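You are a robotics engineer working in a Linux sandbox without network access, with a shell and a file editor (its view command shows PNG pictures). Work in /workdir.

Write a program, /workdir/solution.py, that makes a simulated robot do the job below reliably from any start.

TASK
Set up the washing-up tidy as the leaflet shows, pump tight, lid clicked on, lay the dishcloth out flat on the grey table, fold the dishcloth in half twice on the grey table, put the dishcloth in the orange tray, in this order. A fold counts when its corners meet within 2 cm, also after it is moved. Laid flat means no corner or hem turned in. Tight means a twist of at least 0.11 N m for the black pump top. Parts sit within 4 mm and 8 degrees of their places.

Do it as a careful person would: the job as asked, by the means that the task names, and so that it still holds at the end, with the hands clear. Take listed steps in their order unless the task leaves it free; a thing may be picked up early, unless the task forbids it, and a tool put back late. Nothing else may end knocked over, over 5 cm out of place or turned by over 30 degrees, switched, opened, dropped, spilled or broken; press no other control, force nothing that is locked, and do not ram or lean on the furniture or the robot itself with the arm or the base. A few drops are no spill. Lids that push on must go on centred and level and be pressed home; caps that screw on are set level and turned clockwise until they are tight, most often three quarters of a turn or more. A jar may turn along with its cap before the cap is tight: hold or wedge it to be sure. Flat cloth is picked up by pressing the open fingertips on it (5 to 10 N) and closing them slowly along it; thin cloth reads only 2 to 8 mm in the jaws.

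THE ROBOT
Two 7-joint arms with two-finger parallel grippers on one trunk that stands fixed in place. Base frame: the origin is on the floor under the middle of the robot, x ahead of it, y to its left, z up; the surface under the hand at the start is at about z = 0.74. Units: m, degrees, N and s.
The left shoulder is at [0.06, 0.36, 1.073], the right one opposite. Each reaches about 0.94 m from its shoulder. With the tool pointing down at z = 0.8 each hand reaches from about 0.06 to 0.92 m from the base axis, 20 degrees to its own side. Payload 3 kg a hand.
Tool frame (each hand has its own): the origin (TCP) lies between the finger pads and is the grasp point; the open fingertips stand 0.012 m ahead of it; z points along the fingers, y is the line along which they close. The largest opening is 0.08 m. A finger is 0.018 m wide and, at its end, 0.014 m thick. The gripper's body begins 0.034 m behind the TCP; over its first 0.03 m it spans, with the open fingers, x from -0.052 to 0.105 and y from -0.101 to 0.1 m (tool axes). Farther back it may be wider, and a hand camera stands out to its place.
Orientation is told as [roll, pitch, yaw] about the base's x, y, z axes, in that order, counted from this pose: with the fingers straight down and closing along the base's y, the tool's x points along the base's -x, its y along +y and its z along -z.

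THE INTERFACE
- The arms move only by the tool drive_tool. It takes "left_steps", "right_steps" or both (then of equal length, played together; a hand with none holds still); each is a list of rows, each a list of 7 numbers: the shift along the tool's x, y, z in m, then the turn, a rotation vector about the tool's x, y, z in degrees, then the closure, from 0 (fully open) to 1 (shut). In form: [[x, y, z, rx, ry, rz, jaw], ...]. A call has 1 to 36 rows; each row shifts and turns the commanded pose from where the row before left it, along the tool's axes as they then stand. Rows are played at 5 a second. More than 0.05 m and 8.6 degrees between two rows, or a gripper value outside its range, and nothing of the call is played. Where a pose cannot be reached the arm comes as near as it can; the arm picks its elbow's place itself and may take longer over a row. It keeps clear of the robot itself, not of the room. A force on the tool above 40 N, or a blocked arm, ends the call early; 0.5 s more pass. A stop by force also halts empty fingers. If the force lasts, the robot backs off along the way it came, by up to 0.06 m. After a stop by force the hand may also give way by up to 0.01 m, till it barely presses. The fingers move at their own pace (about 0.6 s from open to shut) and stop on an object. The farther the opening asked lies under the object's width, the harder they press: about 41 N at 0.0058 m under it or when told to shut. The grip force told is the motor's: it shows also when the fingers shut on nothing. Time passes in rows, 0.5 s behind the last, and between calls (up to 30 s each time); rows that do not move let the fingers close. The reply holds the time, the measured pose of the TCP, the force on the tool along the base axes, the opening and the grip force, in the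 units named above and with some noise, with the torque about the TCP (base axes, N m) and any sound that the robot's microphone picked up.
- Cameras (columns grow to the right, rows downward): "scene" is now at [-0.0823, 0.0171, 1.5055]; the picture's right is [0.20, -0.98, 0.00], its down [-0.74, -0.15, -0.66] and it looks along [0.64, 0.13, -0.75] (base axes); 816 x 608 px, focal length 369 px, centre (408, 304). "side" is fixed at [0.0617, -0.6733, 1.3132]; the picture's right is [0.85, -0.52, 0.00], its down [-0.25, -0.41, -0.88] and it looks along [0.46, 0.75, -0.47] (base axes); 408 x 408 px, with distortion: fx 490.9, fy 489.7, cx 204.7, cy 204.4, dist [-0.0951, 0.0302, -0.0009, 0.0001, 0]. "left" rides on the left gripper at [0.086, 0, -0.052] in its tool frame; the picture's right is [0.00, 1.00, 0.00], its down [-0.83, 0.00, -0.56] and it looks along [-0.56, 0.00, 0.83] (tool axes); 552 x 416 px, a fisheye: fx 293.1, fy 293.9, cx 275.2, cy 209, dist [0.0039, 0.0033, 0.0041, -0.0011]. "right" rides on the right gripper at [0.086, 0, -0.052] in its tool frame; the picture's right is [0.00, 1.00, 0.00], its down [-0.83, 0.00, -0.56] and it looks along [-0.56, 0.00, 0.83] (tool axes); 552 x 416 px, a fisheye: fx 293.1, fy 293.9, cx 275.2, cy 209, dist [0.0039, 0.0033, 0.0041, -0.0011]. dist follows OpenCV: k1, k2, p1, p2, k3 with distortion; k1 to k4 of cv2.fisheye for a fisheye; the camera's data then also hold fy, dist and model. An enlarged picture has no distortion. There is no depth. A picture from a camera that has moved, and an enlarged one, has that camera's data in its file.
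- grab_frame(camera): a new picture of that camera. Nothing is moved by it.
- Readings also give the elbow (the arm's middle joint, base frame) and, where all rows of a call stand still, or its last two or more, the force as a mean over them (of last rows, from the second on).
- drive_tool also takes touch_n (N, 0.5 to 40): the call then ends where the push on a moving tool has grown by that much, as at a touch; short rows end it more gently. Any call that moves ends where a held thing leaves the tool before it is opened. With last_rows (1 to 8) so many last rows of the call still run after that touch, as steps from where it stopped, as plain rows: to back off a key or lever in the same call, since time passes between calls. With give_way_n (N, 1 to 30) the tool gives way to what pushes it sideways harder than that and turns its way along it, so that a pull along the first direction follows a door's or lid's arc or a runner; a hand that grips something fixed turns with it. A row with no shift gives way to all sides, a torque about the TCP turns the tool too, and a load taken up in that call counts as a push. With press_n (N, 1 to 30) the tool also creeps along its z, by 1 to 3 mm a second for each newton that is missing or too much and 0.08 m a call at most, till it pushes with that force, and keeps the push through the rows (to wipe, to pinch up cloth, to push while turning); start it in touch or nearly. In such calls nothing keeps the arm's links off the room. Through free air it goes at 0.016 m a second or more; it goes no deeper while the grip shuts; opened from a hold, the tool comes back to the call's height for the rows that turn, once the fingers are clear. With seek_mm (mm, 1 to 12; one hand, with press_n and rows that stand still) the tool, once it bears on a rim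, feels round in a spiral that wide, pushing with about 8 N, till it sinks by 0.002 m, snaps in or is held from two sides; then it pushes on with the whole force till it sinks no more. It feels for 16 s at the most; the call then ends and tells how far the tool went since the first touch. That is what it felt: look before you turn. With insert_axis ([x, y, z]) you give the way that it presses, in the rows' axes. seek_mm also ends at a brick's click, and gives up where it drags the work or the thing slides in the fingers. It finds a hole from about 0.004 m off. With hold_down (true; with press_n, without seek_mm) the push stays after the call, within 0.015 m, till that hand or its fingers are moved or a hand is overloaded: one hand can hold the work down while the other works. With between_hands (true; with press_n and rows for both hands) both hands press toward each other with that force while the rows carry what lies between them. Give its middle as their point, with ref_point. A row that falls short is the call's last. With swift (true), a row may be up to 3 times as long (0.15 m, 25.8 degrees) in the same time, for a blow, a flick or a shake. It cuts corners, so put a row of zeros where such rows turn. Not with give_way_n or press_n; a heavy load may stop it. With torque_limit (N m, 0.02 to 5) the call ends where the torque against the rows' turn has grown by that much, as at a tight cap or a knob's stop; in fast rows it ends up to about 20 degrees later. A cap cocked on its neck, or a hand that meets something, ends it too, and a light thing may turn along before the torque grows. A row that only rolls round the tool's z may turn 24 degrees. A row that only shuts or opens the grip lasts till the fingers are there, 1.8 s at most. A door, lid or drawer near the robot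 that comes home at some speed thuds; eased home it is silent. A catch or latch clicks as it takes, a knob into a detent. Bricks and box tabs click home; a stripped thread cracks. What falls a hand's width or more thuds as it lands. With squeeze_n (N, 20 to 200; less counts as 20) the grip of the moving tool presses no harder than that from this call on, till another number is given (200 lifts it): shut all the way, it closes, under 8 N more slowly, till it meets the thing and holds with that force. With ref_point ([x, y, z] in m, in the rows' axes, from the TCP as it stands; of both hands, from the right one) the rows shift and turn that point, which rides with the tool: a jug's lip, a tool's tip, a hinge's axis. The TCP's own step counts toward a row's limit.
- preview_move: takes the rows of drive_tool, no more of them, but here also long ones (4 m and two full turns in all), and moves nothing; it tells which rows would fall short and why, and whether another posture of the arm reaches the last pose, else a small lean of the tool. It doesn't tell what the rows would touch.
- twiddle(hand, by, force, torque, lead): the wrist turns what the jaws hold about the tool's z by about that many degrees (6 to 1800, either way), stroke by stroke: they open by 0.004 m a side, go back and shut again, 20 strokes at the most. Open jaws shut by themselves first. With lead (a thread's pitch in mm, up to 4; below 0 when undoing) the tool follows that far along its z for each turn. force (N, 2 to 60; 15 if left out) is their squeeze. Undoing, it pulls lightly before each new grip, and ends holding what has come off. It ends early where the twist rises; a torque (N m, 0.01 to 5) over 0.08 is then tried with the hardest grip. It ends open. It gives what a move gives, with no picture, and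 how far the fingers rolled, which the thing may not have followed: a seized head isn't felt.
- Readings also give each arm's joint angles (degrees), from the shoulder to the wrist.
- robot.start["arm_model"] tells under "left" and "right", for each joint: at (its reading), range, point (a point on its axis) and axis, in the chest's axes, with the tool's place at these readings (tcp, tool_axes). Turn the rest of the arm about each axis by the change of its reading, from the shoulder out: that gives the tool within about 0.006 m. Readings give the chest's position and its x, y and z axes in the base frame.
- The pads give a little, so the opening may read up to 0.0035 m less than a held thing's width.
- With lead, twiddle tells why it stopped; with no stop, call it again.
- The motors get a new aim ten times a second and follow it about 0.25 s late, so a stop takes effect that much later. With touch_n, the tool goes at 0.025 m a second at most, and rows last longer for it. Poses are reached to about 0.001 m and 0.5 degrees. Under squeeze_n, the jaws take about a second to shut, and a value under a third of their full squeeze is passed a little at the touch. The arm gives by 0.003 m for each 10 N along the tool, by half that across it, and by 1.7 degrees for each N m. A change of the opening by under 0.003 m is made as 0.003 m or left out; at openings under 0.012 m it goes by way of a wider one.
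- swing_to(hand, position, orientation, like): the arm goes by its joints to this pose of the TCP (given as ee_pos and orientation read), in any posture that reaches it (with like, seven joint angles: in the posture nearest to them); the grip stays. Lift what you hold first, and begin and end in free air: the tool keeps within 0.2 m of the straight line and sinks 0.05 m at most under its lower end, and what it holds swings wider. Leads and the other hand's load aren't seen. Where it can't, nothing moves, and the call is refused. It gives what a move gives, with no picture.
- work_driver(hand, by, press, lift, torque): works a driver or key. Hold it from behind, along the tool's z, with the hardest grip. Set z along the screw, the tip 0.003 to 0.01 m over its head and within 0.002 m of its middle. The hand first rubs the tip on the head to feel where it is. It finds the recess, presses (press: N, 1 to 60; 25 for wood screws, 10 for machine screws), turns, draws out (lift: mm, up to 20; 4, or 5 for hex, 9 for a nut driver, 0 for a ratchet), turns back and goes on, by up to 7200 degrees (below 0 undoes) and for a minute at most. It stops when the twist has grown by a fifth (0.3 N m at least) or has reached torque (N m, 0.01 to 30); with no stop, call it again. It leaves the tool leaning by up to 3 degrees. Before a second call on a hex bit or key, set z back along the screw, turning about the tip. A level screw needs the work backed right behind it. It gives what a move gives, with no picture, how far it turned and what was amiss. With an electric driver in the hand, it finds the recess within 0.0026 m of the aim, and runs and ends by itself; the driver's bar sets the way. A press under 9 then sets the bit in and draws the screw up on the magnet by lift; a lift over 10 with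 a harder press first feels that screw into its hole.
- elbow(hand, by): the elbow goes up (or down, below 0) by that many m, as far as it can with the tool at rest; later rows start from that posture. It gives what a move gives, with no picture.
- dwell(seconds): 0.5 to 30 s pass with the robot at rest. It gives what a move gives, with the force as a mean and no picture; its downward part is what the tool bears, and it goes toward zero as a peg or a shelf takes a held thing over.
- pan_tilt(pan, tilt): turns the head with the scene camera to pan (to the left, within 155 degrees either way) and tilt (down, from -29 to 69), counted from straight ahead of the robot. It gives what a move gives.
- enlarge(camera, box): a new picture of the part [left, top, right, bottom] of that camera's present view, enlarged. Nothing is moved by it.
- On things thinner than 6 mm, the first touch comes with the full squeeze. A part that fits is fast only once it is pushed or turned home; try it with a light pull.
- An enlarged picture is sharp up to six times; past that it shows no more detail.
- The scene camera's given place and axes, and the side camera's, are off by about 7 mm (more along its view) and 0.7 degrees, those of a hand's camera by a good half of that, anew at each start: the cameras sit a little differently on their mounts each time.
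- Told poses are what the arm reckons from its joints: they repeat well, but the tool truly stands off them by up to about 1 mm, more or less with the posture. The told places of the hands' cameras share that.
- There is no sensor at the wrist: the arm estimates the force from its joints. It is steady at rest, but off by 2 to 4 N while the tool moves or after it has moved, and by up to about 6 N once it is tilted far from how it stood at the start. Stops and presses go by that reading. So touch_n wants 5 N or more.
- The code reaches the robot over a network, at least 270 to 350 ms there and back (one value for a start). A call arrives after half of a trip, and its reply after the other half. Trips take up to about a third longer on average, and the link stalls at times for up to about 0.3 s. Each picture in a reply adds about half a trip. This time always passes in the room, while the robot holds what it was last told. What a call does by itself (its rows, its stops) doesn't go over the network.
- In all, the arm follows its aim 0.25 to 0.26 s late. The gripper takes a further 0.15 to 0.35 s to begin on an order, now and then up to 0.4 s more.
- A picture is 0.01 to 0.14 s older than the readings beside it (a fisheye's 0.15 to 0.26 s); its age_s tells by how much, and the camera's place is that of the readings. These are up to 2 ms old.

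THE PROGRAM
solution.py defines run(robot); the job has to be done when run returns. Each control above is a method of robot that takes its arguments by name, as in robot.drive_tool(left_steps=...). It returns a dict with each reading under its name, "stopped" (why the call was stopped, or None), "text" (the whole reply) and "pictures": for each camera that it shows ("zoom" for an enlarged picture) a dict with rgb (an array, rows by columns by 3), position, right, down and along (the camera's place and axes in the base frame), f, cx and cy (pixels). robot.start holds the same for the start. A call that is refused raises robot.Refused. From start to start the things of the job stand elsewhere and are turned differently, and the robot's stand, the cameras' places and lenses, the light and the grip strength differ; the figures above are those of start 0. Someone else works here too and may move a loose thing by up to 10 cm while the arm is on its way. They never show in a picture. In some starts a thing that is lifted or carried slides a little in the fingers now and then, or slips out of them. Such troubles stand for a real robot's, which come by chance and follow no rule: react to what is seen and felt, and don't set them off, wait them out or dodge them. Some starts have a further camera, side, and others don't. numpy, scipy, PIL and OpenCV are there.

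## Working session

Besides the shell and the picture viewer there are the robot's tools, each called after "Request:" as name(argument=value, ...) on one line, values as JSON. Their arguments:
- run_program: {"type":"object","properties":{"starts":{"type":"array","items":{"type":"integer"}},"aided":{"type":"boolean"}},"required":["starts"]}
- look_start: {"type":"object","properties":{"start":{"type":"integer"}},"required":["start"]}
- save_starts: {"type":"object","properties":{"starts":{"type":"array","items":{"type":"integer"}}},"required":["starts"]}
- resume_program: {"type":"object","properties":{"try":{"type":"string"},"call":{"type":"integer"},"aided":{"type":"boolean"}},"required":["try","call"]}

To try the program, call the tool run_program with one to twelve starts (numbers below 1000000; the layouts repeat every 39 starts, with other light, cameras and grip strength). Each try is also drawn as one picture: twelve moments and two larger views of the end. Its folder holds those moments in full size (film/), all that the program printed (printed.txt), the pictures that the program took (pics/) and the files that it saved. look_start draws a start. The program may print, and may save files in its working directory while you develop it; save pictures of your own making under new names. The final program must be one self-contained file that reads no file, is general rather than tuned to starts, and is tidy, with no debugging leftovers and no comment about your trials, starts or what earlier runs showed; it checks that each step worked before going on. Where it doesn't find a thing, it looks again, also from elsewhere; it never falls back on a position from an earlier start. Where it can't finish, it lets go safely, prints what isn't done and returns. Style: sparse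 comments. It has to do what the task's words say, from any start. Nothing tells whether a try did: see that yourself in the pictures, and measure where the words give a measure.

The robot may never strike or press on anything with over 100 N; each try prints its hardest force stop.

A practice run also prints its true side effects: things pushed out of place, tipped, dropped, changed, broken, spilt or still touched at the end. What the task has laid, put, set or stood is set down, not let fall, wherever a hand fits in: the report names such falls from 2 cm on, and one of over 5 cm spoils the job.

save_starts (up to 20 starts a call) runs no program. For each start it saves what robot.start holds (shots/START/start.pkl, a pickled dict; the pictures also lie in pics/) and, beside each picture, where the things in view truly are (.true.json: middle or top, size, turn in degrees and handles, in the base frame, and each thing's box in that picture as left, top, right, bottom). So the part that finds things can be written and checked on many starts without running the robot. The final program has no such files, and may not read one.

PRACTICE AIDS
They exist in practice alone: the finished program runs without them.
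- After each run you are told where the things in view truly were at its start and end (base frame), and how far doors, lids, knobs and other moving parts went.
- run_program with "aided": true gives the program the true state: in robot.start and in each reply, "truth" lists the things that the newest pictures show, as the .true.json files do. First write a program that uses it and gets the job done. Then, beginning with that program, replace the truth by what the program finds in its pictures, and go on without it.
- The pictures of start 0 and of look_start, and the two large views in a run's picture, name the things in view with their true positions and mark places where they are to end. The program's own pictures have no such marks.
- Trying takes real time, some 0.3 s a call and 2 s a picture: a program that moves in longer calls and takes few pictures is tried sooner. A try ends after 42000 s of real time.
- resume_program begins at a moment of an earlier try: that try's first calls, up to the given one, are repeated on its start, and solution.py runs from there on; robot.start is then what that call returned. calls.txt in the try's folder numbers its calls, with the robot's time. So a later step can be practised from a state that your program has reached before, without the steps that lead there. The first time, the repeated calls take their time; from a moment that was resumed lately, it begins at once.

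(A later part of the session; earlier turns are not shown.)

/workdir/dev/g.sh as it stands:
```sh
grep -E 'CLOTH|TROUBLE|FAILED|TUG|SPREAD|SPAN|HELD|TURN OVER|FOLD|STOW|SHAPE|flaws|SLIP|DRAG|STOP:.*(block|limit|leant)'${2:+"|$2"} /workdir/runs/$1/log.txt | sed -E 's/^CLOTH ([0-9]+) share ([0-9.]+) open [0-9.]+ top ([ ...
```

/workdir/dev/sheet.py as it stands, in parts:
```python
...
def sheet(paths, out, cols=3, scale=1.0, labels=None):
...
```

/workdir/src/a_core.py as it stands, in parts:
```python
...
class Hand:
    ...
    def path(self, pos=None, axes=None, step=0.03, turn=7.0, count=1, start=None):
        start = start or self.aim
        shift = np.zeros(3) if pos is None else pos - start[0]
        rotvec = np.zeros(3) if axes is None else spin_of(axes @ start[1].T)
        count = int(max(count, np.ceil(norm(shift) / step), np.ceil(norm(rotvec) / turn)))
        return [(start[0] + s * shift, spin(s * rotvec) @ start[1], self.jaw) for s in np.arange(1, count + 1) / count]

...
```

```bash
cd /workdir; cat src/d_parts.py
```

```text
# ---------------------------------------------------------------- seeing the parts

def hoop(radius, z, x=0.0, count=24):
    return radius * heading(np.arange(count) * 360 / count) + (x, 0, z)


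def frame(length, width, z, count=40):
    square = hoop(1, 0, count=count)
    return square / np.abs(square).max(-1, keepdims=True) * (length / 2, width / 2, 0) + z * UP


def edge(bright, dark, weight=1.0):
    return [('contrast', bright, weight / 2), ('contrast', dark, -weight / 2)]


def rim(radius, z):
    return edge(hoop(radius, z, count=36), np.vstack([hoop(radius - 0.003, z), hoop(radius + 0.003, z)]), 1.5)


# How each thing looks: (map, points in the thing's frame, weight).
LOOKS = {
    'base': [('wood', frame(0.206, 0.07, 0.022), 0.5), ('wood', frame(0.236, 0.1, 0.01), -0.3),
             *edge(*(np.vstack([hoop(r + side, 0.022, x) for x, r in WELLS.values()]) for side in (0.0013, -0.0013)))],
    'bottle': [('red', hoop(0.019, 0.076), 0.5), ('dark', hoop(0.006, 0.0993), 0.3), *edge(hoop(0.0117, 0.0993), hoop(0.009, 0.0993))],
    'dish': [('cream', hoop(0.0265, 0.028), 0.3), ('wood', hoop(0.032, 0.028), -0.1), *rim(0.0265, 0.028)],
    'tin': [('cream', hoop(0.012, 0.075), -0.3), ('dark', hoop(0.012, 0.075), 0.2), *rim(0.0205, 0.075)],
    'lid': [('wood', hoop(0.02, 0.017), 0.7), ('wood', hoop(0.028, 0.012), -0.5), ('dark', hoop(0.008, 0.017), -0.5),
            *edge(hoop(0.0212, 0.017), hoop(0.0238, 0.017))],
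    'brush': [('wood', np.vstack([hoop(0.02, 0.022), hoop(0.013, 0.053)]), 0.7), ('wood', hoop(0.031, 0.02), -0.5), ('red', hoop(0.013, 0.053), -0.5),
              *edge(hoop(0.0142, 0.052), hoop(0.0172, 0.052), 0.7), *edge(hoop(0.0212, 0.026), hoop(0.0245, 0.026), 0.4)],
    'block': [('wood', frame(0.043, 0.043, 0.056), 0.7), ('wood', frame(0.064, 0.064, 0.04), -0.4), ('dark', hoop(0.0015, 0.056), 0.3),
              *edge(frame(0.0454, 0.0454, 0.056), frame(0.0506, 0.0506, 0.056))],
    'pump head': [('black', np.vstack([hoop(0.012, 0.054, count=8), hoop(0.012, 0.063, count=8), hoop(0.005, 0.086, count=6)]), 0.6),
                  ('black', lattice([0.016, 0.023, 0.03], [0], [0.086]), 0.15)],
    'tray': [('wood', frame(0.18, 0.23, 0.022), 1), ('wood', frame(0.21, 0.26, 0.012), -0.5), *edge(frame(0.187, 0.237, 0.022, 80), frame(0.193, 0.243, 0.022, 80), 0.5)]}
LOOKS['pump'] = LOOKS['pump head'] + [('contrast', lattice([0], [0], np.linspace(0.003, 0.035, 8)), 0.25)]
LOOKS.update({name + ' well': edge(hoop(r + 0.0013, 0.022, count=48), hoop(r - 0.0013, 0.022, count=48)) for name, (_, r) in WELLS.items()})
# Cylinders whose outlines show: (foot, axis, radius, length, weight), with a negative weight for a bright one.
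SHAPES = {'pump head': [((0, 0, 0.0503), UP, 0.0166, 0.0157, 0.5), ((0, 0, 0.081), UP, 0.0094, 0.0085, 0.35), ((0.008, 0, 0.0862), heading(0), 0.004, 0.0255, 0.45)]}
SHAPES['pump'] = SHAPES['pump head'] + [((0, 0, 0), UP, 0.003, 0.045, -0.4)]
YAW_STEPS = {'base': np.arange(0, 360, 4.0), 'block': np.arange(0, 90, 10.0), 'tray': np.arange(0, 180, 5.0)}
LEAST_FIT = {'base': 0.6, 'bottle': 0.8, 'dish': 0.6, 'tin': 0.55, 'lid': 0.6, 'block': 0.6, 'brush': 0.45, 'pump': 0.95, 'tray': 0.7}


def outline(eye, foot, axis, radius, low, high):
    """Points round a cylinder as it shows from `eye`, for many poses at once."""
    height = ((eye - foot) * axis).sum(-1, keepdims=True)
    near = eye - foot - height * axis
    graze = np.arccos(np.minimum(radius / norm(near), 1))[:, None]
    arc, line = np.linspace(-0.8, 0.8, int(2 + 500 * radius)), np.linspace(low, high, int(3 + 200 * (high - low)))[1:-1]
    ends = [np.where(facing, np.pi + (np.pi - graze) * arc, graze * arc) for facing in (height < low, height > high)]
    angles = np.hstack(ends + [side * graze * np.ones_like(line) for side in (1, -1)])[..., None]
    along = vec(np.full_like(arc, low), np.full_like(arc, high), line, line)[:, None]
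    near, axis = unit(near)[:, None], axis[:, None]
    return foot[:, None] + along * axis + radius * (np.cos(angles) * near + np.sin(angles) * np.cross(axis, near))


def shades(rgb):
    return np.log(cv2.GaussianBlur(rgb, (0, 0), 0.7) + 4)


class Sight(View):
    """A picture turned into maps of what its pixels look like; `grey` is the table's shade."""

    def __init__(self, picture, holder, mount, grey):
        super().__init__(picture, holder, mount)
        shade = shades(self.rgb) - grey
        red, _, blue = np.moveaxis(cv2.GaussianBlur(shade - shade[..., 1:2], (0, 0), 1), -1, 0)
        light, pixels = shade.mean(-1), self.focal[0] / (self.pos[2] - TABLE - 0.02)
        ramp = lambda value, low, high: np.clip((value - low) / (high - low), 0, 1).astype(np.float32)
        smooth = cv2.GaussianBlur(light, (0, 0), 0.0006 * pixels)
        around = np.minimum(cv2.morphologyEx(smooth, cv2.MORPH_CLOSE, np.ones((int(0.075 * pixels),) * 2, np.uint8)), 0)
        self.maps = {'light': light.astype(np.float32), 'wood': ramp(red - blue, 0.15, 0.3), 'red': ramp(red, 0.24, 0.32), 'dark': ramp(-light, 0.4, 0.8),
                     'cream': ramp(red - blue, 0.02, 0.1), 'black': ramp(around - light, 0.3, 0.7) * ramp(np.hypot(red, blue), 0.25, 0.12),
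                     'contrast': np.tanh((smooth - cv2.GaussianBlur(light, (0, 0), 0.003 * pixels)) / 0.1).astype(np.float32)}

    def match(self, name, pos, axes):
        """How well the thing would fit at each of these poses."""
        looks = [(kind, points @ np.swapaxes(axes, -1, -2) + pos[:, None], weight) for kind, points, weight in LOOKS[name]]
        for foot, axis, radius, length, weight in SHAPES.get(name, ()):
            looks += edge(*(outline(self.pos, pos + axes @ foot, axes @ axis, radius + d, -d, length + d) for d in (0.0012, -0.0012)), weight)
        return sum(weight * self.sample(points, self.maps[kind]).mean(-1) for kind, points, weight in looks)


def scan(name, sights, centre, half, turns, taken=(), lift=0.0, slack=0.006):
    """The free pose on a grid that fits best, where each picture may be off by `slack`."""
    step = 0.002
    grid, planes, best = ground_grid(centre, half, step), {}, (-99, None)
    barred = -9.0 * (clearance(taken, balls(grid.reshape(-1, 3) + 0.005 * UP)[:, None]) < 0.008).reshape(grid.shape[:2])
    size = 2 * int(max(norm(points).max() for _, points, _ in LOOKS[name]) / step) + 5
    for axes in turns:
        kernels = {}
        for kind, points, weight in LOOKS[name]:
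            for x, y, z in points @ axes.T:
                kernel = kernels.setdefault((kind, round((z + lift) / 0.004) * 0.004), np.zeros((size, size), np.float32))
                kernel[size // 2 - round(x / step), size // 2 - round(y / step)] += weight / len(points)
        total = barred
        for n, sight in enumerate(sights):
            fit = 0
            for (kind, z), kernel in kernels.items():
                if (n, kind, z) not in planes:
                    planes[n, kind, z] = sight.sample(ground_grid(centre + z * UP, half + size // 2 * step, step), sight.maps[kind])
                fit = fit + cv2.matchTemplate(planes[n, kind, z], kernel, cv2.TM_CCORR)
            total = total + cv2.dilate(fit, disc(round(slack / step))) + 0.05 * fit
        if total.max() > best[0]:
            best = total.max(), Pose(grid[np.unravel_index(total.argmax(), total.shape)] + lift * UP, axes)
    return best[1]


def settle(name, sights, pose, reach, turn=0.0):
    """The pose nearby that fits best, and how well it fits."""
    random, pivot = np.random.default_rng(0), COLLAR * UP * (name == 'pump')
    if name == 'pump' and not lies(pose):
        name = 'pump head'
    spread, count = vec(reach, reach, turn), 500 if turn else 250
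    tries = spread * random.uniform(-1, 1, (6 * count, 3))
    for _ in range(9):
        axes = spin(tries[:, 2:] * UP) @ pose.axes
        pos = on(pose, pivot) + tries * (1, 1, 0) - axes @ pivot
        fit = np.mean([sight.match(name, pos, axes) for sight in sights], 0)
        best, spread = tries[np.argsort(-fit)[:10]], spread * 0.6
        tries = np.vstack([best, np.repeat(best, count // 10, 0) + spread * random.normal(0, 0.25, (count, 3))])
    return Pose(pos[fit.argmax()], axes[fit.argmax()]), fit.max()


def lies(pose):
    return pose.axes[2, 2] < 0.7


def lying(collar, yaw, side, tipped):
    """A pump with its head toward `yaw` and its spout to one side; it rests on its collar or has tipped onto its head."""
    tilt, roll, height = (107.3, 78, 0.0188) if tipped else (90, 66, 0.017)
    axes = spin(yaw * UP) @ spin([0, tilt, 0]) @ spin(side * roll * UP)
    return Pose(at_height(collar, TABLE + height) - COLLAR * axes[:, 2], axes)


def light_steps(sight, start, across, along):
    """Places on a line over the table top, and how the light rises there on most lines beside it."""
    places = start + np.arange(0, 0.3, 0.0005)[:, None] * across
    light = np.median(sight.sample(places[:, None] + np.linspace(0, 1, 60)[:, None] * along, sight.maps['light']), 1)
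    return places, ndimage.gaussian_filter1d(light, 2, order=1)


class Eyes:
    """Finds things with the left hand's camera."""

    def __init__(self, body, room):
        self.body, self.room, self.hand = body, room, body.left
        self.mount, self.grey = np.zeros(6), None

    def look(self, wide=False):
        reply = self.body.call('grab_frame', camera='left') if wide else self.body.call('enlarge', camera='left', box=[110, 0, 440, 295])
        picture = reply['pictures']['left' if wide else 'zoom']
        if self.grey is None:
            view = View(picture)
            self.grey = np.median(view.sample(ground_grid(vec(0.58, 0.22, TABLE), 0.12, 0.005), shades(view.rgb)), (0, 1))
        return Sight(picture, self.hand.axes, self.mount, self.grey)

    def visit(self, target, distance, leans=(0, 10, 20), yaws=np.arange(-180, 180, 15.0)):
        solids = self.room.solids()
        self.hand.other.park(solids)
        self.hand.swing(self.hand.stations(viewpoints(target, distance, leans, yaws), solids, self.hand.gap, 0.0), solids)
        return self.look()

    def explore(self):
        """Finds the table and all that is on it, and how the camera sits on its mount."""
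        room = self.room
        first = self.visit(vec(0.48, 0.3, TABLE), 0.5, yaws=(0, -15, 15))
        self.find_edges(first)
        self.survey(calibrate=True)
        first.correct(self.mount)
        self.find_edges(first)
        self.find_tray()
        self.find_cloth(vec(room.front + 0.26, room.wall - 0.5, TABLE))

    def find_edges(self, sight):
        places, rise = light_steps(sight, vec(0.2, 0.05, TABLE), heading(0), vec(0, 0.45, 0))
        steps = np.flatnonzero((rise > 0.035) & (rise == ndimage.maximum_filter1d(rise, 21)))
        if not len(steps):
            raise Trouble('the front edge of the table is not in view')
        self.room.front = places[steps[-1], 0]
        places, rise = light_steps(sight, vec(self.room.front + 0.02, 0.45, TABLE), heading(90), vec(0.25, 0, 0))
        self.room.wall = places[rise.argmin(), 1] + 0.01
        log('edges %.4f %.4f' % (self.room.front, self.room.wall))  #DEV

    def find_tray(self):
        room = self.room
        places = [vec(room.front + x, room.wall - y, TABLE) for x, y in ((0.24, 0.72), (0.42, 0.76), (0.2, 0.6))]
        places.insert(0, room.things['tray'].pos if 'tray' in room.things else places[0])
        for centre, yaw in zip(places, (-45, 0, -30, -60)):
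            sight = self.visit(centre, 0.5, (0, 10, 20, 30, 40, 50), yaw + np.array([0, 15, -15, 30, -30]))
            pose, fit = settle('tray', [sight], scan('tray', [sight], centre, 0.2, spin(YAW_STEPS['tray'][:, None] * UP), slack=0.002), 0.006, 4)
            told('tray', pose, fit)  #DEV
            if fit > LEAST_FIT['tray']:
                room.things['tray'] = pose
                return pose
        raise Trouble('the tray is not in view')

    def find_cloth(self, centre):
        room = self.room
        places = [centre] + [vec(room.front + x, room.wall - y, TABLE) for y in (0.55, 0.75, 0.3) for x in (0.3, 0.05)]
        for _ in range(8):
            centre = places.pop(0) if places else centre
            try:
                outline = Outline(self.visit(centre, 0.47, (0, 10, 20, 30)), centre)
            except Trouble:
                continue
            room.cloth = outline.spheres()
            told_cloth(outline)  #DEV
            if outline.whole:
                return outline
            places.insert(0, outline.centre)
        raise Trouble('cannot find the dishcloth')

    def survey(self, calibrate=False):
        """Finds the base and the parts that are not yet in it, from three sides."""
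        room = self.room
        lost = [name for name in ('base', 'bottle', 'dish', 'tin', 'lid', 'block', 'brush', 'pump') if name not in room.fitted]
        for inset, yaws in ((0.25, (0, 80, -150)), (0.4, (-45, 45, -110)), (0.18, (-20, 110, -90))):
            centre, sights = vec(room.front + 0.23, room.wall - inset, TABLE), []
            for distance, leans, yaw in zip((0.5, 0.46, 0.46), ((0, 10, 20), (15, 5, 25), (10, 0, 20)), yaws):
                try:
                    sights.append(self.visit(centre, distance, leans, yaw + np.array([0, 15, -15, 30, -30])))
                except Trouble:
                    continue
            if len(sights) < 1 + calibrate:
                continue
            wanted, lost = lost, self.find_parts(sights, lost, centre)
            if calibrate:
                self.calibrate(sights)
                self.find_parts(sights, [name for name in wanted if name not in lost])
                calibrate = False
            if not lost:
                return
        raise Trouble('cannot find the ' + ', '.join(lost))

    def find_parts(self, sights, names, centre=None):
        """Searches round `centre`, or only refines what is known; gives the names of the things that do not show."""
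        room, lost = self.room, []
        taken = [half_space(vec(room.front, 0, 0), vec(1, 0, 0)), half_space(vec(0, room.wall, 0), vec(0, -1, 0))]
        taken += [solid for name, pose in room.things.items() if name not in names + room.fitted for solid in solids_of(name, pose)]
        for name in names:
            if centre is None:
                guesses = [room.things[name]]
            elif name == 'pump':
                guesses = self.pump_guesses(sights, centre, taken, room.things['block'])
            else:
                guesses = [scan(name, sights, centre, 0.29, spin(YAW_STEPS.get(name, np.zeros(1))[:, None] * UP), taken)]
            if name == room.offered:
                guesses += [upright(room.seat(name) + high * UP, yaw) for high in (0, PARTS[name].rim)
                            for yaw in range(0, 360, 40 if name == 'pump' else 360)]
            found = [settle(name, sights, guess, 0.008, {'base': 4, 'block': 10, 'pump': 20}.get(name, 0)) for guess in guesses]
            fits = [fit / (0.7 if pose.pos[2] > TABLE + 0.003 and not lies(pose) else 1) for pose, fit in found]
            room.things[name] = found[np.argmax(fits)][0]
            told(name, room.things[name], max(fits))  #DEV
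            if name == 'base':
                room.move_base(room.things[name])
            if max(fits) < LEAST_FIT[name]:
                lost.append(name)
            else:
                taken += solids_of(name, room.things[name])
        return lost

    @staticmethod
    def pump_guesses(sights, centre, taken, block):
        turns = [lying(centre, yaw, side, False).axes for yaw in range(0, 360, 15) for side in (1, -1)]
        rough = scan('pump', sights, centre, 0.31, turns, taken, 0.017, 0.004)
        return ([lying(on(rough, COLLAR * UP), bearing(rough.axes[:, 2]), side, tipped) for side in (1, -1) for tipped in (False, True)]
                + [upright(block.pos + 0.006 * UP, yaw) for yaw in range(0, 360, 40)])

    def calibrate(self, sights):
        """The mount for which all pictures agree on where the rims are."""
        things = self.room.things
        rims = {**{name + ' well': (upright(on(things['base'], (x, 0, 0))), 0.022) for name, (x, _) in WELLS.items()},
                **{name: (things[name], ROUND[name][-1][-1]) for name in ('bottle', 'dish', 'tin', 'lid')}}
        heights = np.array([TABLE + top for _, top in rims.values()])
        found = [[settle(name, [sight], pose, 0.012) for name, (pose, _) in rims.items()] for sight in sights]
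        pixels = [sight.project(np.array([at_height(pose.pos, z) for (pose, _), z in zip(row, heights)])) for sight, row in zip(sights, found)]
        trust = np.array([[fit > LEAST_FIT.get(name, 0.4) for name, (_, fit) in zip(rims, row)] for row in found])[..., None] + 1e-6

        def misfit(mount):
            for sight in sights:
                sight.correct(mount)
            places = np.array([sight.on_plane(p, heights)[:, :2] for sight, p in zip(sights, pixels)])
            spacing = (norm(places[:, 0] - places[:, 2]) - WELLS['tin'][0] + WELLS['bottle'][0]) * trust[:, 0, 0] * trust[:, 2, 0]
            return vec((trust * (places - (trust * places).sum(0) / trust.sum(0))).ravel() / 0.0004, spacing / 0.0002, mount / usual)

        usual = np.repeat([0.004, 0.4], 3)
        self.mount = least_squares(misfit, np.zeros(6), x_scale=usual, loss='soft_l1').x
        rest = misfit(self.mount)
        log('mount', self.mount * np.repeat([1000, 1], 3), 'rms %.2f' % np.sqrt(np.mean(rest ** 2)), 'trusted', trust.sum().round())  #DEV

    def confirm(self, name, pose, reach=0.012, turn=0.0, share=1.0, sights=None):
        """The thing's pose, if it is about where it is expected."""
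        found, fit = settle(name, sights or [self.look(wide=True)], pose, reach, turn)
        told(name, found, fit, pose)  #DEV
        if fit < share * LEAST_FIT[name] * (0.7 if name == 'pump' and not lies(pose) else 1) or norm(found.pos - pose.pos) > 2 * reach:
            raise Trouble(f'the {name} is not where it was')
        return found
```

```bash
cd /workdir; for s in 6 10 19; do echo "== $s"; sh dev/g.sh 028_start$s | head -24 | cut -c1-230; done
```

```text
== 6

C1 0.22 h68 (576 46 1) (543 -19 28) (567 -38 68) (712 113 5) | 78 50 219 152  
C2 0.22 h68 (576 46 1) (543 -19 28) (567 -38 68) (712 113 5) | 78 50 219 152  
C3 0.22 h68 (576 46 1) (543 -19 28) (567 -38 68) (712 113 5) | 78 50 219 152  TUG 0.32 0.30 
C4 0.29 h45 (576 46 1) (550 -54 1) (567 -2 43) (768 119 2) | 103 69 238 205  TUG 0.12 0.28 
C5 0.28 h41 (530 82 1) (510 -24 1) (519 24 36) (718 149 2) | 108 60 237 200  SPR -2.0 toward [0.30, 0.17] nip 0  HELD [0.008, 0.0] !! the grip has missed 
C6 0.29 h37 (520 89 1) (502 -24 1) (512 20 12) (718 134 3) | 114 46 236 203  TUG 0.29 0.19 
C7 0.36 h43 (522 89 1) (509 -25 1) (552 44 34) (773 130 2) | 115 88 239 254  TUG 0.26 0.07 SPR -1.3 away [0.26, 0.07] nip 1  HELD [0.004, 0.0033]  SPAN 0.325 0.0025 0.003 
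C8 0.53 h32 (410 -69 3) (625 -197 1) (401 10 1) (616 123 1) | 250 305 243 282  TUG 0.28 0.14 
C9 0.54 h31 (423 -108 4) (640 -254 4) (418 -29 1) (646 79 1) | 262 316 252 291  DRAG OUT  HELD [0.0024] 
C10 0.26 h50 (568 -39 12) (606 -91 3) (569 -11 8) (646 51 1) | 65 88 99 120  TUG 0.23 0.33 
C11 0.31 h42 (572 -100 10) (623 -142 2) (572 -70 6) (650 47 1) | 67 88 141 167  TUG 0.27 0.32 
C12 0.32 h42 (589 -157 12) (645 -197 2) (590 -126 6) (661 41 1) | 70 90 182 211  SPR -3.1 away [0.31, 0.32] nip 1  HELD [0.0053, 0.0027]  SPAN 0.313 0.0051 0.0027 
C13 0.64 h25 (527 -141 4) (527 -232 8) (409 61 1) (638 123 1) | 91 316 237 286  SPR 0.2 away [0.08, 0.28] nip 1  HELD [0.0043, 0.0039]  SPAN 0.215 0.002 0.0037 
C14 0.72 h19 (406 -53 4) (357 49 8) (656 94 11) (662 -132 1) | 113 302 226 268  SPR -0.2 away [0.27, 0.32] nip 1  HELD [0.0026, 0.0036]  SPAN 0.209 0.0025 0.0035 
C15 0.73 h26 (414 -54 2) (376 66 9) (681 100 1) (669 -139 1) | 126 307 239 269  SPR 2.0 away [0.11, 0.26] nip 1  HELD [0.002, 0.0056]  SPAN 0.278 0.002 0.0025 
C16 0.99 h19 (360 122 1) (626 120 2) (633 -182 6) (399 -191 17) | 266 302 234 316  TURN OVER [0.027 0.278] 0.275 
C17 0.98 h19 (326 142 -8) (589 133 2) (593 -168 6) (354 -173 17) | 263 301 239 317   HELD [0.0019, 0.0019] 
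C18 1.01 h15 (627 138 2) (358 133 9) (353 -187 12) (603 -165 1) | 269 320 251 304   flaws [-0.22 0.91 1.06 1.11 0.96 1.98 0.63] [337 278 329 273.] TURN OVER [0.031 0.31 ] 0.275 
C19 1.01 h12 (600 137 2) (330 133 4) (323 -189 4) (580 -166 1) | 270 322 258 304   HELD [0.002, 0.002] 
C20 1.01 h16 (349 145 1) (618 133 1) (624 -186 1) (379 -169 13) | 269 319 246 316   flaws [-0.27 0.76 1.16 0.63 2.2 1.12 1.07] [336 276 331 274.] TURN OVER [0.026 0.289] 0.275 
C21 1.01 h16 (324 144 -8) (591 132 1) (599 -184 2) (351 -169 14) | 267 316 249 315   HELD [0.0019, 0.002] 
C22 1.02 h11 (627 139 1) (358 132 9) (353 -192 10) (596 -167 1) | 269 324 244 308   flaws [-0.4 0.93 1.13 1.07 0.79 2.2 0.64] [337 277 332 275.] TURN OVER [0.029 0.311] 0.275 
C23 1.02 h10 (601 139 1) (330 134 5) (324 -190 8) (567 -166 1) | 271 324 244 307   HELD [0.002, 0.002] 
== 10

C1 0.31 h65 (524 119 1) (516 36 33) (576 40 1) (580 194 11) | 89 68 154 94  
C2 0.31 h65 (524 119 1) (516 36 33) (576 40 1) (580 194 11) | 89 68 154 94  
C3 0.31 h65 (524 119 1) (516 36 33) (576 40 1) (580 194 11) | 89 68 154 94  TUG 0.29 0.28 
C4 0.43 h56 (524 119 1) (540 13 8) (638 42 1) (620 238 3) | 107 102 197 153  TUG 0.29 0.28 SPR 0.0 away [0.29, 0.28] nip 0  HELD [0.0043, 0.0023]  SPAN 0.211 0.0039 0.0023 
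C5 0.92 h24 (368 169 1) (328 -103 1) (652 -144 3) (627 95 24) | 275 327 241 270  TURN OVER [0.026 0.252] 0.33 
C6 0.97 h20 (277 130 -9) (270 -143 -7) (599 -151 2) (564 88 20) | 273 329 242 292  
C7 0.95 h20 (275 129 -14) (270 -145 -15) (596 -150 2) (560 88 20) | 274 326 241 290  
C8 0.91 h20 (281 128 -25) (273 -145 -23) (591 -149 2) (553 89 20) | 273 319 242 278  
C9 0.87 h20 (289 128 -39) (279 -145 -39) (579 -146 2) (540 92 20) | 273 303 242 260  
C10 0.83 h20 (288 128 -48) (284 -144 -54) (566 -150 1) (529 89 20) | 272 287 243 253  
C11 0.80 h20 (292 128 -55) (287 -144 -69) (552 -157 1) (520 83 20) | 272 274 243 244  !! the dishcloth does not slide to the edge of the table 
C12 0.80 h20 (292 128 -55) (287 -144 -69) (552 -157 1) (520 83 20) | 272 274 243 244  TURN OVER [0.025 0.247] 0.33 
C13 0.76 h20 (297 129 -68) (292 -142 -83) (536 -159 1) (507 81 20) | 271 259 242 233  
C14 0.73 h20 (298 127 -80) (288 -140 -97) (524 -161 1) (497 79 20) | 268 256 242 228  
C15 0.70 h20 (299 128 -87) (284 -142 -103) (515 -160 1) (488 80 20) | 271 254 242 222  
C16 0.68 h20 (300 127 -95) (291 -141 -113) (505 -164 1) (481 77 20) | 269 244 243 220  
C17 0.64 h20 (299 128 -109) (293 -138 -126) (494 -162 1) (470 80 20) | 267 239 244 220  
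C18 0.60 h20 (301 126 -123) (291 -139 -140) (480 -161 1) (455 80 20) | 266 237 243 215  !! the dishcloth does not slide to the edge of the table 
C19 0.60 h20 (301 126 -123) (291 -139 -140) (480 -161 1) (455 80 20) | 266 237 243 215  
C20 0.70 h21 (299 118 -95) (286 -150 -98) (523 -156 1) (481 84 21) | 268 257 244 218  
C21 0.81 h22 (292 118 -53) (284 -152 -55) (568 -152 1) (514 86 22) | 270 289 245 237  TURN OVER [0.025 0.249] 0.33 
C22 0.80 h20 (296 125 -67) (285 -145 -69) (551 -151 1) (515 90 20) | 270 275 244 238  
C23 0.76 h20 (298 126 -81) (288 -144 -84) (539 -149 1) (502 92 20) | 270 265 245 230  
== 19

C1 0.30 h55 (656 72 1) (611 21 31) (694 -15 1) (739 119 16) | 74 95 142 97  
C2 0.30 h55 (656 72 1) (611 21 31) (694 -15 1) (739 119 16) | 74 95 142 97  
C3 0.30 h55 (656 72 1) (611 21 31) (706 -16 1) (739 119 16) | 74 106 140 97  TUG 0.25 0.25 
C4 0.36 h52 (620 36 1) (573 -24 8) (695 -24 1) (738 119 16) | 77 122 150 145  TUG 0.25 0.30 
C5 0.43 h46 (620 36 1) (573 -24 8) (726 -103 1) (740 89 4) | 77 172 193 131  SPR -1.5 away [0.34, 0.24] nip 0  HELD [0.0065, 0.0031] !! the grip has missed 
C6 0.43 h46 (620 36 1) (573 -24 8) (745 -110 1) (739 81 11) | 77 192 191 128  TUG 0.33 0.30 
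C7 0.56 h51 (623 42 1) (571 -7 7) (811 -99 1) (781 116 4) | 72 257 217 174  TUG 0.26 0.25 SPR -1.5 away [0.33, 0.26] nip 1  HELD [0.0056, 0.0022]  SPAN 0.228 0.0053 0.0022 
C8 0.93 h20 (464 171 1) (411 -98 1) (731 -142 6) (690 82 3) | 274 323 228 243  TURN OVER [0.029 0.252] 0.33 
C9 0.93 h20 (379 131 -7) (369 -143 -7) (695 -135 1) (615 80 3) | 274 326 229 242  
C10 0.92 h20 (377 127 -10) (368 -146 -10) (695 -137 1) (612 78 3) | 273 327 230 240   HELD [0.0019, 0.0019] 
C11 1.01 h13 (743 128 2) (750 -144 1) (417 -145 13) (414 120 1) | 272 333 265 329   flaws [-0.22 0.8 0.7 0.63 1.01 0.54 0.52] [275 336 271 332.] TURN OVER [0.026 0.245] 0.33 
C12 1.00 h13 (707 133 2) (709 -138 1) (379 -136 13) (378 127 -5) | 271 330 264 329  
C13 1.00 h13 (702 141 2) (707 -133 1) (378 -134 13) (375 130 -9) | 274 329 265 327   HELD [0.0019, 0.0019] 
C14 1.02 h8 (413 149 1) (398 -127 1) (733 -140 1) (746 127 1) | 276 335 267 334   flaws [-0.39 0.77 0.72 0.5 0.52 1.05 0.59] [277 336 271 335.] FOLD 
C15 1.01 h8 (379 135 -6) (370 -140 -7) (703 -146 1) (710 121 1) | 275 333 267 331   HELD [0.0019, 0.0019] 
C16 0.52 h11 (708 121 6) (703 -151 9) (705 -149 1) (710 121 1) | 272 8 270 5   SHAPE [277 169 276 169.] errors [3 1 4 1.]  FOLD 
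C17 0.52 h10 (374 74 2) (648 69 8) (646 72 1) (375 77 -2) | 274 8 271 5   HELD [0.0025] 
C18 0.27 h25 (648 91 1) (646 73 3) (646 75 1) (619 -35 6) | 18 3 113 129   SHAPE [186 175 172 103.] errors [ 17 36 2 -36.]  !! the corners of the dishcloth do not meet 
C19 0.27 h25 (648 91 1) (646 73 3) (646 75 1) (619 -35 6) | 18 3 113 129  
C20 0.27 h25 (648 91 1) (646 73 3) (646 75 1) (619 -35 6) | 18 3 113 129  TUG 0.19 0.20 
C21 0.27 h23 (599 121 1) (597 103 3) (596 105 1) (566 -2 6) | 18 3 111 127  SPR -0.5 toward [0.19, 0.19] nip 0  HELD [0.0053, 0.0031] !! the two grips are too close along the cloth 
C22 0.24 h32 (524 8 5) (574 127 4) (566 130 1) (620 44 1) | 129 9 102 103  TUG 0.31 0.28 
C23 0.25 h29 (553 -25 4) (617 87 4) (610 92 1) (652 1 1) | 129 9 100 102  TUG 0.23 0.23 
```

```bash
cd /workdir; cat dev/sheet.py; ls runs/028_start6 | head -50; ls runs
```

```text
import sys, numpy as np, cv2
def sheet(paths, out, cols=3, scale=1.0, labels=None):
    ims=[]
    for i,p in enumerate(paths):
        im=cv2.imread(p) if isinstance(p,str) else p.copy()
        if scale!=1: im=cv2.resize(im,None,fx=scale,fy=scale,interpolation=cv2.INTER_AREA if scale<1 else cv2.INTER_CUBIC)
        lab=labels[i] if labels else (p.replace('/pics','')[-28:] if isinstance(p,str) else str(i))
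        cv2.putText(im,str(lab),(4,14),0,0.45,(0,255,255),1)
        ims.append(im)
    h=max(i.shape[0] for i in ims); w=max(i.shape[1] for i in ims)
    rows=(len(ims)+cols-1)//cols
    S=np.zeros((rows*h,cols*w,3),np.uint8)
    for i,im in enumerate(ims):
        r,c=divmod(i,cols); S[r*h:r*h+im.shape[0],c*w:c*w+im.shape[1]]=im
    cv2.imwrite(out,S)
if __name__=='__main__':
    sheet(sys.argv[4:],sys.argv[1],int(sys.argv[2]),float(sys.argv[3]))
calls.txt
film
film.png
log.txt
pics
printed.txt
rec.pkl
solution.py
top01.jpg
top02.jpg
top03.jpg
top04.jpg
top05.jpg
top06.jpg
top07.jpg
top08.jpg
top09.jpg
top10.jpg
top11.jpg
top12.jpg
top13.jpg
top14.jpg
top15.jpg
top16.jpg
top17.jpg
top18.jpg
top19.jpg
top20.jpg
top21.jpg
top22.jpg
top23.jpg
top24.jpg
top25.jpg
top26.jpg
top27.jpg
top28.jpg
top29.jpg
top30.jpg
top31.jpg
top32.jpg
top33.jpg
top34.jpg
top35.jpg
top36.jpg
top37.jpg
top38.jpg
top39.jpg
top40.jpg
top41.jpg
top42.jpg
002_start3
003_start3
004_start0
005_start0
005_start1
005_start2
006_start0
006_start117
006_start156
006_start195
006_start234
006_start273
006_start312
006_start351
006_start39
006_start390
006_start429
006_start78
007_start11
007_start128
007_start50
007_start89
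008_start15
008_start3
009_start0
009_start3
009_start45
009_start47
010_start1
010_start14
010_start15
010_start4
010_start44
010_start54
010_start93
010_start94
011_start132
011_start15
011_start166
011_start54
011_start93
012_start93
013_start0
013_start10
013_start11
013_start12
013_start14
013_start15
013_start16
013_start17
013_start19
013_start4
013_start7
013_start9
014_start0
014_start10
014_start11
014_start12
014_start14
014_start15
014_start16
014_start17
014_start19
014_start4
014_start7
014_start9
015_start0
015_start10
015_start11
015_start12
015_start13
015_start14
015_start15
015_start16
015_start19
015_start4
015_start7
015_start9
016_start0
016_start1
016_start10
016_start11
016_start14
016_start15
016_start16
016_start2
016_start3
016_start7
016_start8
016_start9
017_start0
018_start0
019_start0
020_start0
021_start0
022_start0
023_start0
024_start0
025_start0
026_start39
026_start40
026_start42
026_start43
026_start45
026_start47
026_start48
026_start49
026_start50
026_start51
026_start52
026_start55
027_start39
027_start40
027_start42
027_start43
027_start45
027_start47
027_start48
027_start49
027_start50
027_start51
027_start52
027_start55
028_start0
028_start10
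028_start11
028_start12
028_start14
028_start19
028_start2
028_start4
028_start6
028_start7
028_start8
028_start9
```

```bash
cd /workdir; python3 dev/sheet.py /tmp/a.jpg 4 0.8 runs/028_start6/top{01,07,08,13,15,16,18,20,22,24,26,28}.jpg; sh dev/g.sh 028_start6 | sed -n 25,44p | cut -c1-200
```

```text
C24 1.02 h13 (349 142 1) (618 133 1) (624 -189 1) (382 -170 8) | 269 322 243 314   flaws [-0.36 0.7 1.19 0.66 2.23 1.15 1.03] [336 277 333 275.] SPR 0.9 away [0.10, 0.18] nip 1  HELD [0.0, 0.0041] !! 
C25 1.00 h13 (355 146 1) (620 142 1) (632 -178 1) (390 -157 9) | 265 320 243 305  TURN OVER [0.025 0.27 ] 0.275 
C26 1.00 h13 (321 139 -12) (584 135 1) (605 -176 1) (361 -169 9) | 263 312 244 311   HELD [0.002, 0.0019] 
C27 1.02 h12 (631 136 3) (363 135 10) (350 -187 10) (593 -165 2) | 268 322 244 303   flaws [-0.35 0.91 1.16 1.17 0.88 2.33 0.59] [337 279 330 274.] TURN OVER [0.031 0.31 ] 0.275 
C28 1.02 h11 (603 138 3) (334 134 7) (324 -187 8) (566 -166 2) | 269 321 243 306   HELD [0.002, 0.002] 
C29 1.02 h13 (348 142 1) (617 134 1) (624 -187 1) (382 -169 9) | 269 321 243 313   flaws [-0.41 0.75 1.18 0.63 2.2 1.16 1.14] [336 277 334 276.] TURN OVER [0.025 0.28 ] 0.275 
C30 1.01 h13 (324 142 -9) (590 134 1) (599 -183 1) (356 -167 9) | 266 317 244 311   HELD [0.0019, 0.0019] 
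C31 1.02 h11 (628 139 1) (360 133 9) (354 -190 10) (596 -163 2) | 268 323 244 304   flaws [-0.34 0.99 1.15 1.16 0.88 2.26 0.59] [338 278 329 275.] TURN OVER [0.032 0.312] 0.275 
C32 1.01 h11 (600 138 2) (330 132 4) (325 -191 9) (567 -165 2) | 270 323 243 305   HELD [0.002, 0.002] 
C33 1.02 h13 (349 140 1) (617 130 1) (624 -190 1) (383 -171 9) | 268 320 242 313   flaws [-0.34 0.66 1.15 0.62 2.24 1.11 1.12] [335 277 332 275.] SPR 0.4 toward [0.18, 0.10] nip 2  HELD [0.0052, 0.003
C34 0.90 h16 (673 -148 13) (635 96 3) (401 146 9) (369 -122 1) | 247 239 270 305  TURN OVER [0.026 0.249] 0.33 
C35 0.91 h17 (633 -152 13) (568 90 3) (328 112 9) (331 -149 -5) | 251 241 261 303   HELD [0.0019, 0.0019] 
C36 1.01 h24 (350 -157 1) (349 111 1) (681 111 1) (670 -138 24) | 268 332 250 321   flaws [-0.18 0.59 1.08 0.88 0.83 1.73 1.05] [274 332 275 335.] TURN OVER [0.027 0.248] 0.33 
C37 0.99 h24 (333 -162 -13) (325 101 -6) (654 107 1) (644 -142 24) | 263 329 250 314  
C38 0.96 h24 (336 -163 -23) (323 101 -9) (649 97 1) (632 -153 24) | 265 326 252 300  
C39 0.94 h24 (334 -163 -32) (324 100 -12) (646 84 1) (622 -165 24) | 264 323 251 293  
C40 0.92 h24 (338 -160 -40) (330 104 -23) (642 83 1) (612 -164 24) | 265 314 250 281  
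C41 0.89 h24 (340 -158 -50) (331 104 -37) (631 86 1) (602 -162 24) | 262 303 251 272  
C42 0.86 h24 (340 -156 -61) (336 105 -41) (625 83 1) (593 -165 24) | 262 293 251 267  !! the dishcloth does not slide to the edge of the table 
C43 0.86 h24 (340 -156 -61) (336 105 -41) (625 83 1) (593 -165 24) | 262 293 251 267  TURN OVER [0.028 0.252] 0.33 
```

View /tmp/a.jpg

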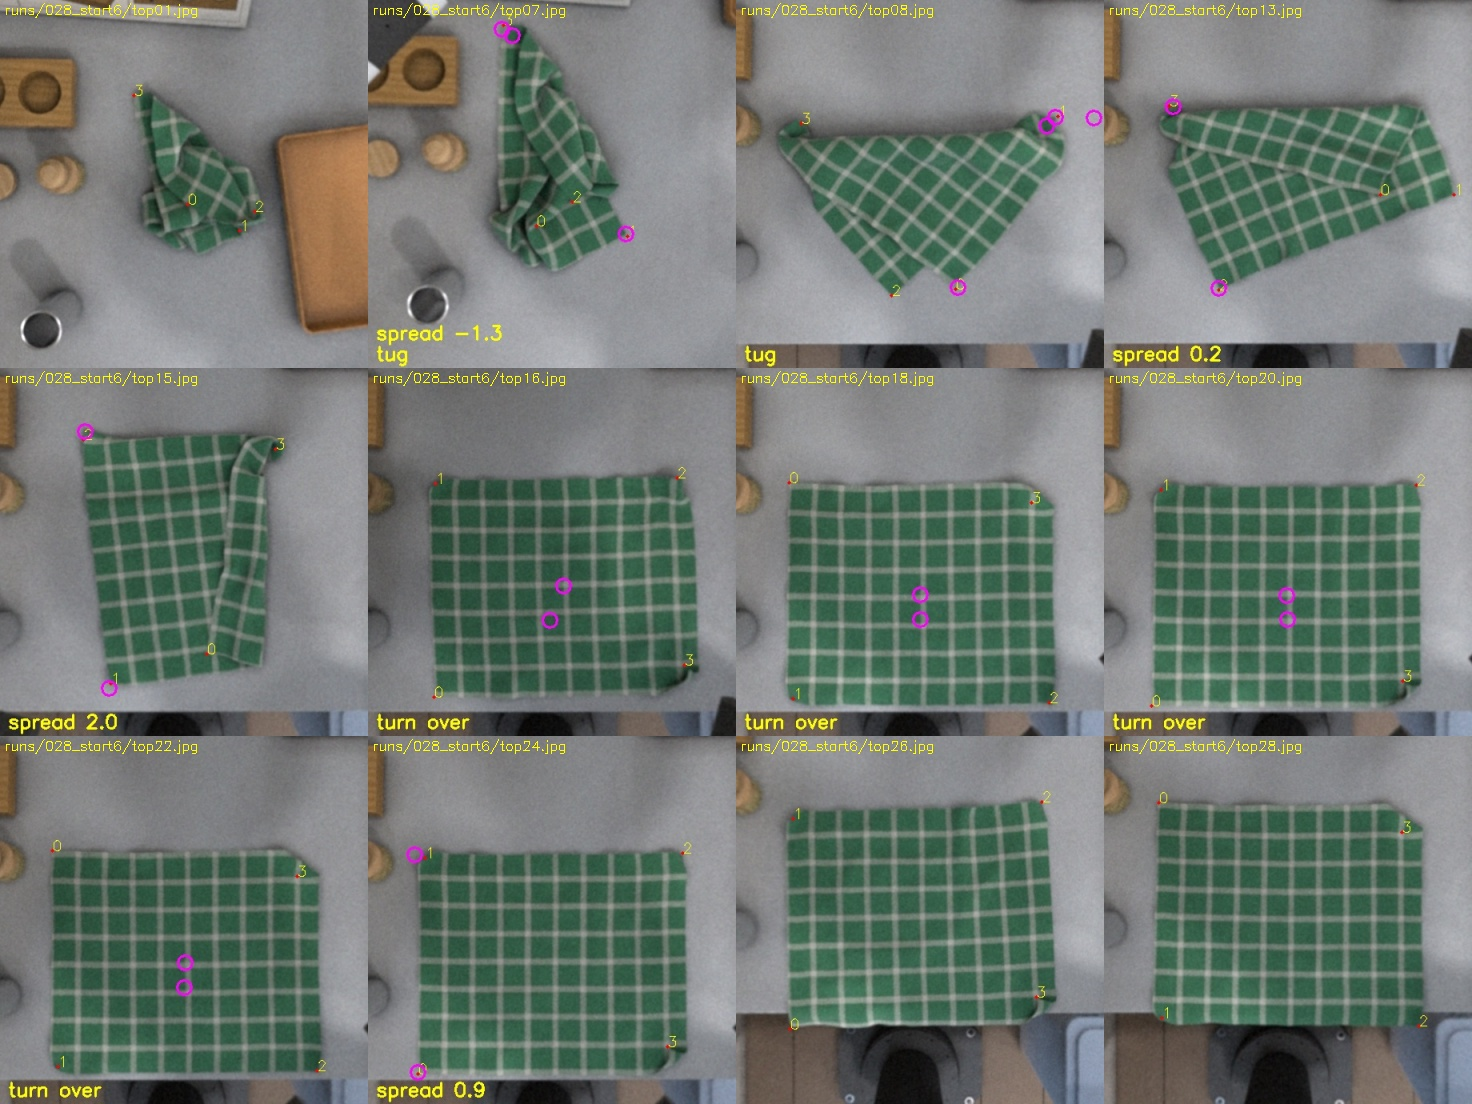

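```bash
cd /workdir; cat dev/q2.py; cat dev/p5.py; python3 - <<'E'
import cv2,numpy as np,sys
sys.path.insert(0,'dev')
from sheet import sheet
ims=[]
for n,(x,y) in ((16,(400,380)),(18,(380,165)),(20,(385,390)),(22,(385,170)),(24,(385,395)),(36,(380,160)),(8,(70,170)),(15,(345,100))):
    im=cv2.imread('runs/028_start6/top%02d.jpg'%n); ims.append(im[y-50:y+50,x-50:x+50])
sheet(ims,'/tmp/a.jpg',4,3.2)
E
```

```text
"""Best two-handed second fold."""
from p6 import *
mod.trace=lambda *a:None
for n in map(int,sys.argv[1:]):
  for length,width,half in ((.275,.168,.064),(.33,.275,.117)):
    f=F3(n); body=Body(f); room=assembled(n); eyes=E(body,room); job=L(body,room,eyes); crew=job.crew
    room.things['tray']=upright((min(job.front+0.55,0.94),room.wall-0.789,TABLE),90)
    res=[]
    for h in crew.hands:
        tip=vec(job.front-job.overhang,job.lane+h.side*half,TABLE); goal=tip+(length,0,0)
        C=job.hem_courses(h,tip,goal,lambda tilt:paging(tip,goal,job.tilt,tilt))
        res.append(crew.rank(h,C,()))
        if os.environ.get('WHY') and width<.2: why(crew,h,[c for c in C if c.tag==(-90*h.side,-17*h.side,25)],top=4)
    (L_,lc,lh),(R_,rc,rh)=res
    ap=np.array([separation(lh[:,i,None],rh).min(0) for i in range(len(L_))]); ok=(lc[:,None]<15)&(rc<15)
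    i,j=np.unravel_index(np.where(ok,ap,-1).argmax(),ap.shape)
    print(n,'%.2f'%room.front,width,'best apart %.3f'%ap[i,j],L_[i].tag,R_[j].tag,'%.1f %.1f'%(lc[i],rc[j]),'at step',separation(lh[:,i],rh[:,j]).argmin()-1)
"""Planning of the cloth steps on the saved layouts, with an ideal cloth."""
from p1 import *
class F3(Fake):
    def reply(s):
        r=Fake.reply(s)
        for n in ('left','right'):
            if s.gap[n]<0.001: r[n+'_finger_gap']=0.004
        return r
class Seen:
    def __init__(s,q): s.q=q; s.centre=q.mean(0); s.edge=q; s.share=1
    def quad(s):
        q=s.q[np.argsort(bearing(s.q-s.q.mean(0)))]; return np.roll(q,-(np.roll(q,-1,0)-q)[:,1].argmin(),0).copy()
    def near_side(s): return np.array([0,sides_of(s.quad())[0]])
class E(Eyes):
    def look(s,wide=False): return None
    def find_tray(s):
        s.visit(s.room.things['tray'].pos,0.5,(0,10,20,30,40,50),-45+np.array([0,15,-15,30,-30])); return s.room.things['tray']
    def find_cloth(s,centre):
        s.visit(centre,0.47,(0,10,20,30)); q=s.q
        s.room.cloth=balls(np.linspace(np.linspace(q[0],q[1],8),np.linspace(q[3],q[2],8),8).reshape(-1,3)+.011*UP,.02); return Seen(q)
class L(Laundry):
    def slide(s,start,end,turn=0.0,gap=0.07):
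        Laundry.slide(s,start,end,turn,gap); s.eyes.q=end-0.003*unit(end-start)+(s.eyes.q-start)@spin(turn*UP).T
def assembled(n):
    room=layout(n)
    if os.environ.get('MOVE'):
        r=np.random.default_rng(n+100*int(os.environ['MOVE'])); d=vec(r.choice([.241,.291,.341,.391,.441])-room.front,r.choice([.549,.599,.649])-room.wall,0)
        room.front+=d[0]; room.wall+=d[1]; room.things={k:Pose(p.pos+d,p.axes) for k,p in room.things.items()}; room.cloth[:,:3]+=d
    for name in PARTS:
        room.things[name]=upright(room.seat(name),bearing(room.things['base'].axes[:,0])-90); room.fitted.append(name)
    return room
def rect(front,y,length,width,yaw=0):
    return vec(front+.016+length/2,y,TABLE)+np.array([(-1,1,0),(-1,-1,0),(1,-1,0),(1,1,0)])*(length/2,width/2,0)@spin(yaw*UP).T
if __name__=='__main__':
  mod.trace=lambda *a:None
  out=[]
  mod.log=lambda *a: out.append(' '.join(map(str,a)).replace('   PLAN ','').replace('np.float64','').replace(', ',',')) if 'PLAN' in str(a[0]) and ('both' in a[0] or float(a[0].split()[-1])>4) else None
  for n in map(int,sys.argv[1:]):
   for length,width in (CLOTH[::-1],CLOTH):
    f=F3(n); body=Body(f); room=assembled(n); eyes=E(body,room); job=L(body,room,eyes); t0=time.process_time(); out.clear()
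    try:
        job.home=eyes.find_tray()
        job.move_tray(upright((min(job.front+0.55,0.94),room.wall-0.789,TABLE),90))
        eyes.q=rect(room.front,job.lane,length,width,3); job.centre=job.middle
        out.append('T'); job.turn_over(job.look()); quad=eyes.q=rect(room.front,job.lane,length,width)
        for step in (job.fold,job.fold,job.stow):
            out.append(step.__name__[0].upper()); eyes.q=step(quad); quad=np.roll(job.check_shape(eyes.q),1,0)
    except Trouble as e: out.append('!!! %s'%e)
    print(n,'%.2f %.2f'%(room.front,room.wall),length,'t %.0f cpu %.0f'%(f.t,time.process_time()-t0),' | '.join(out),flush=True)
```

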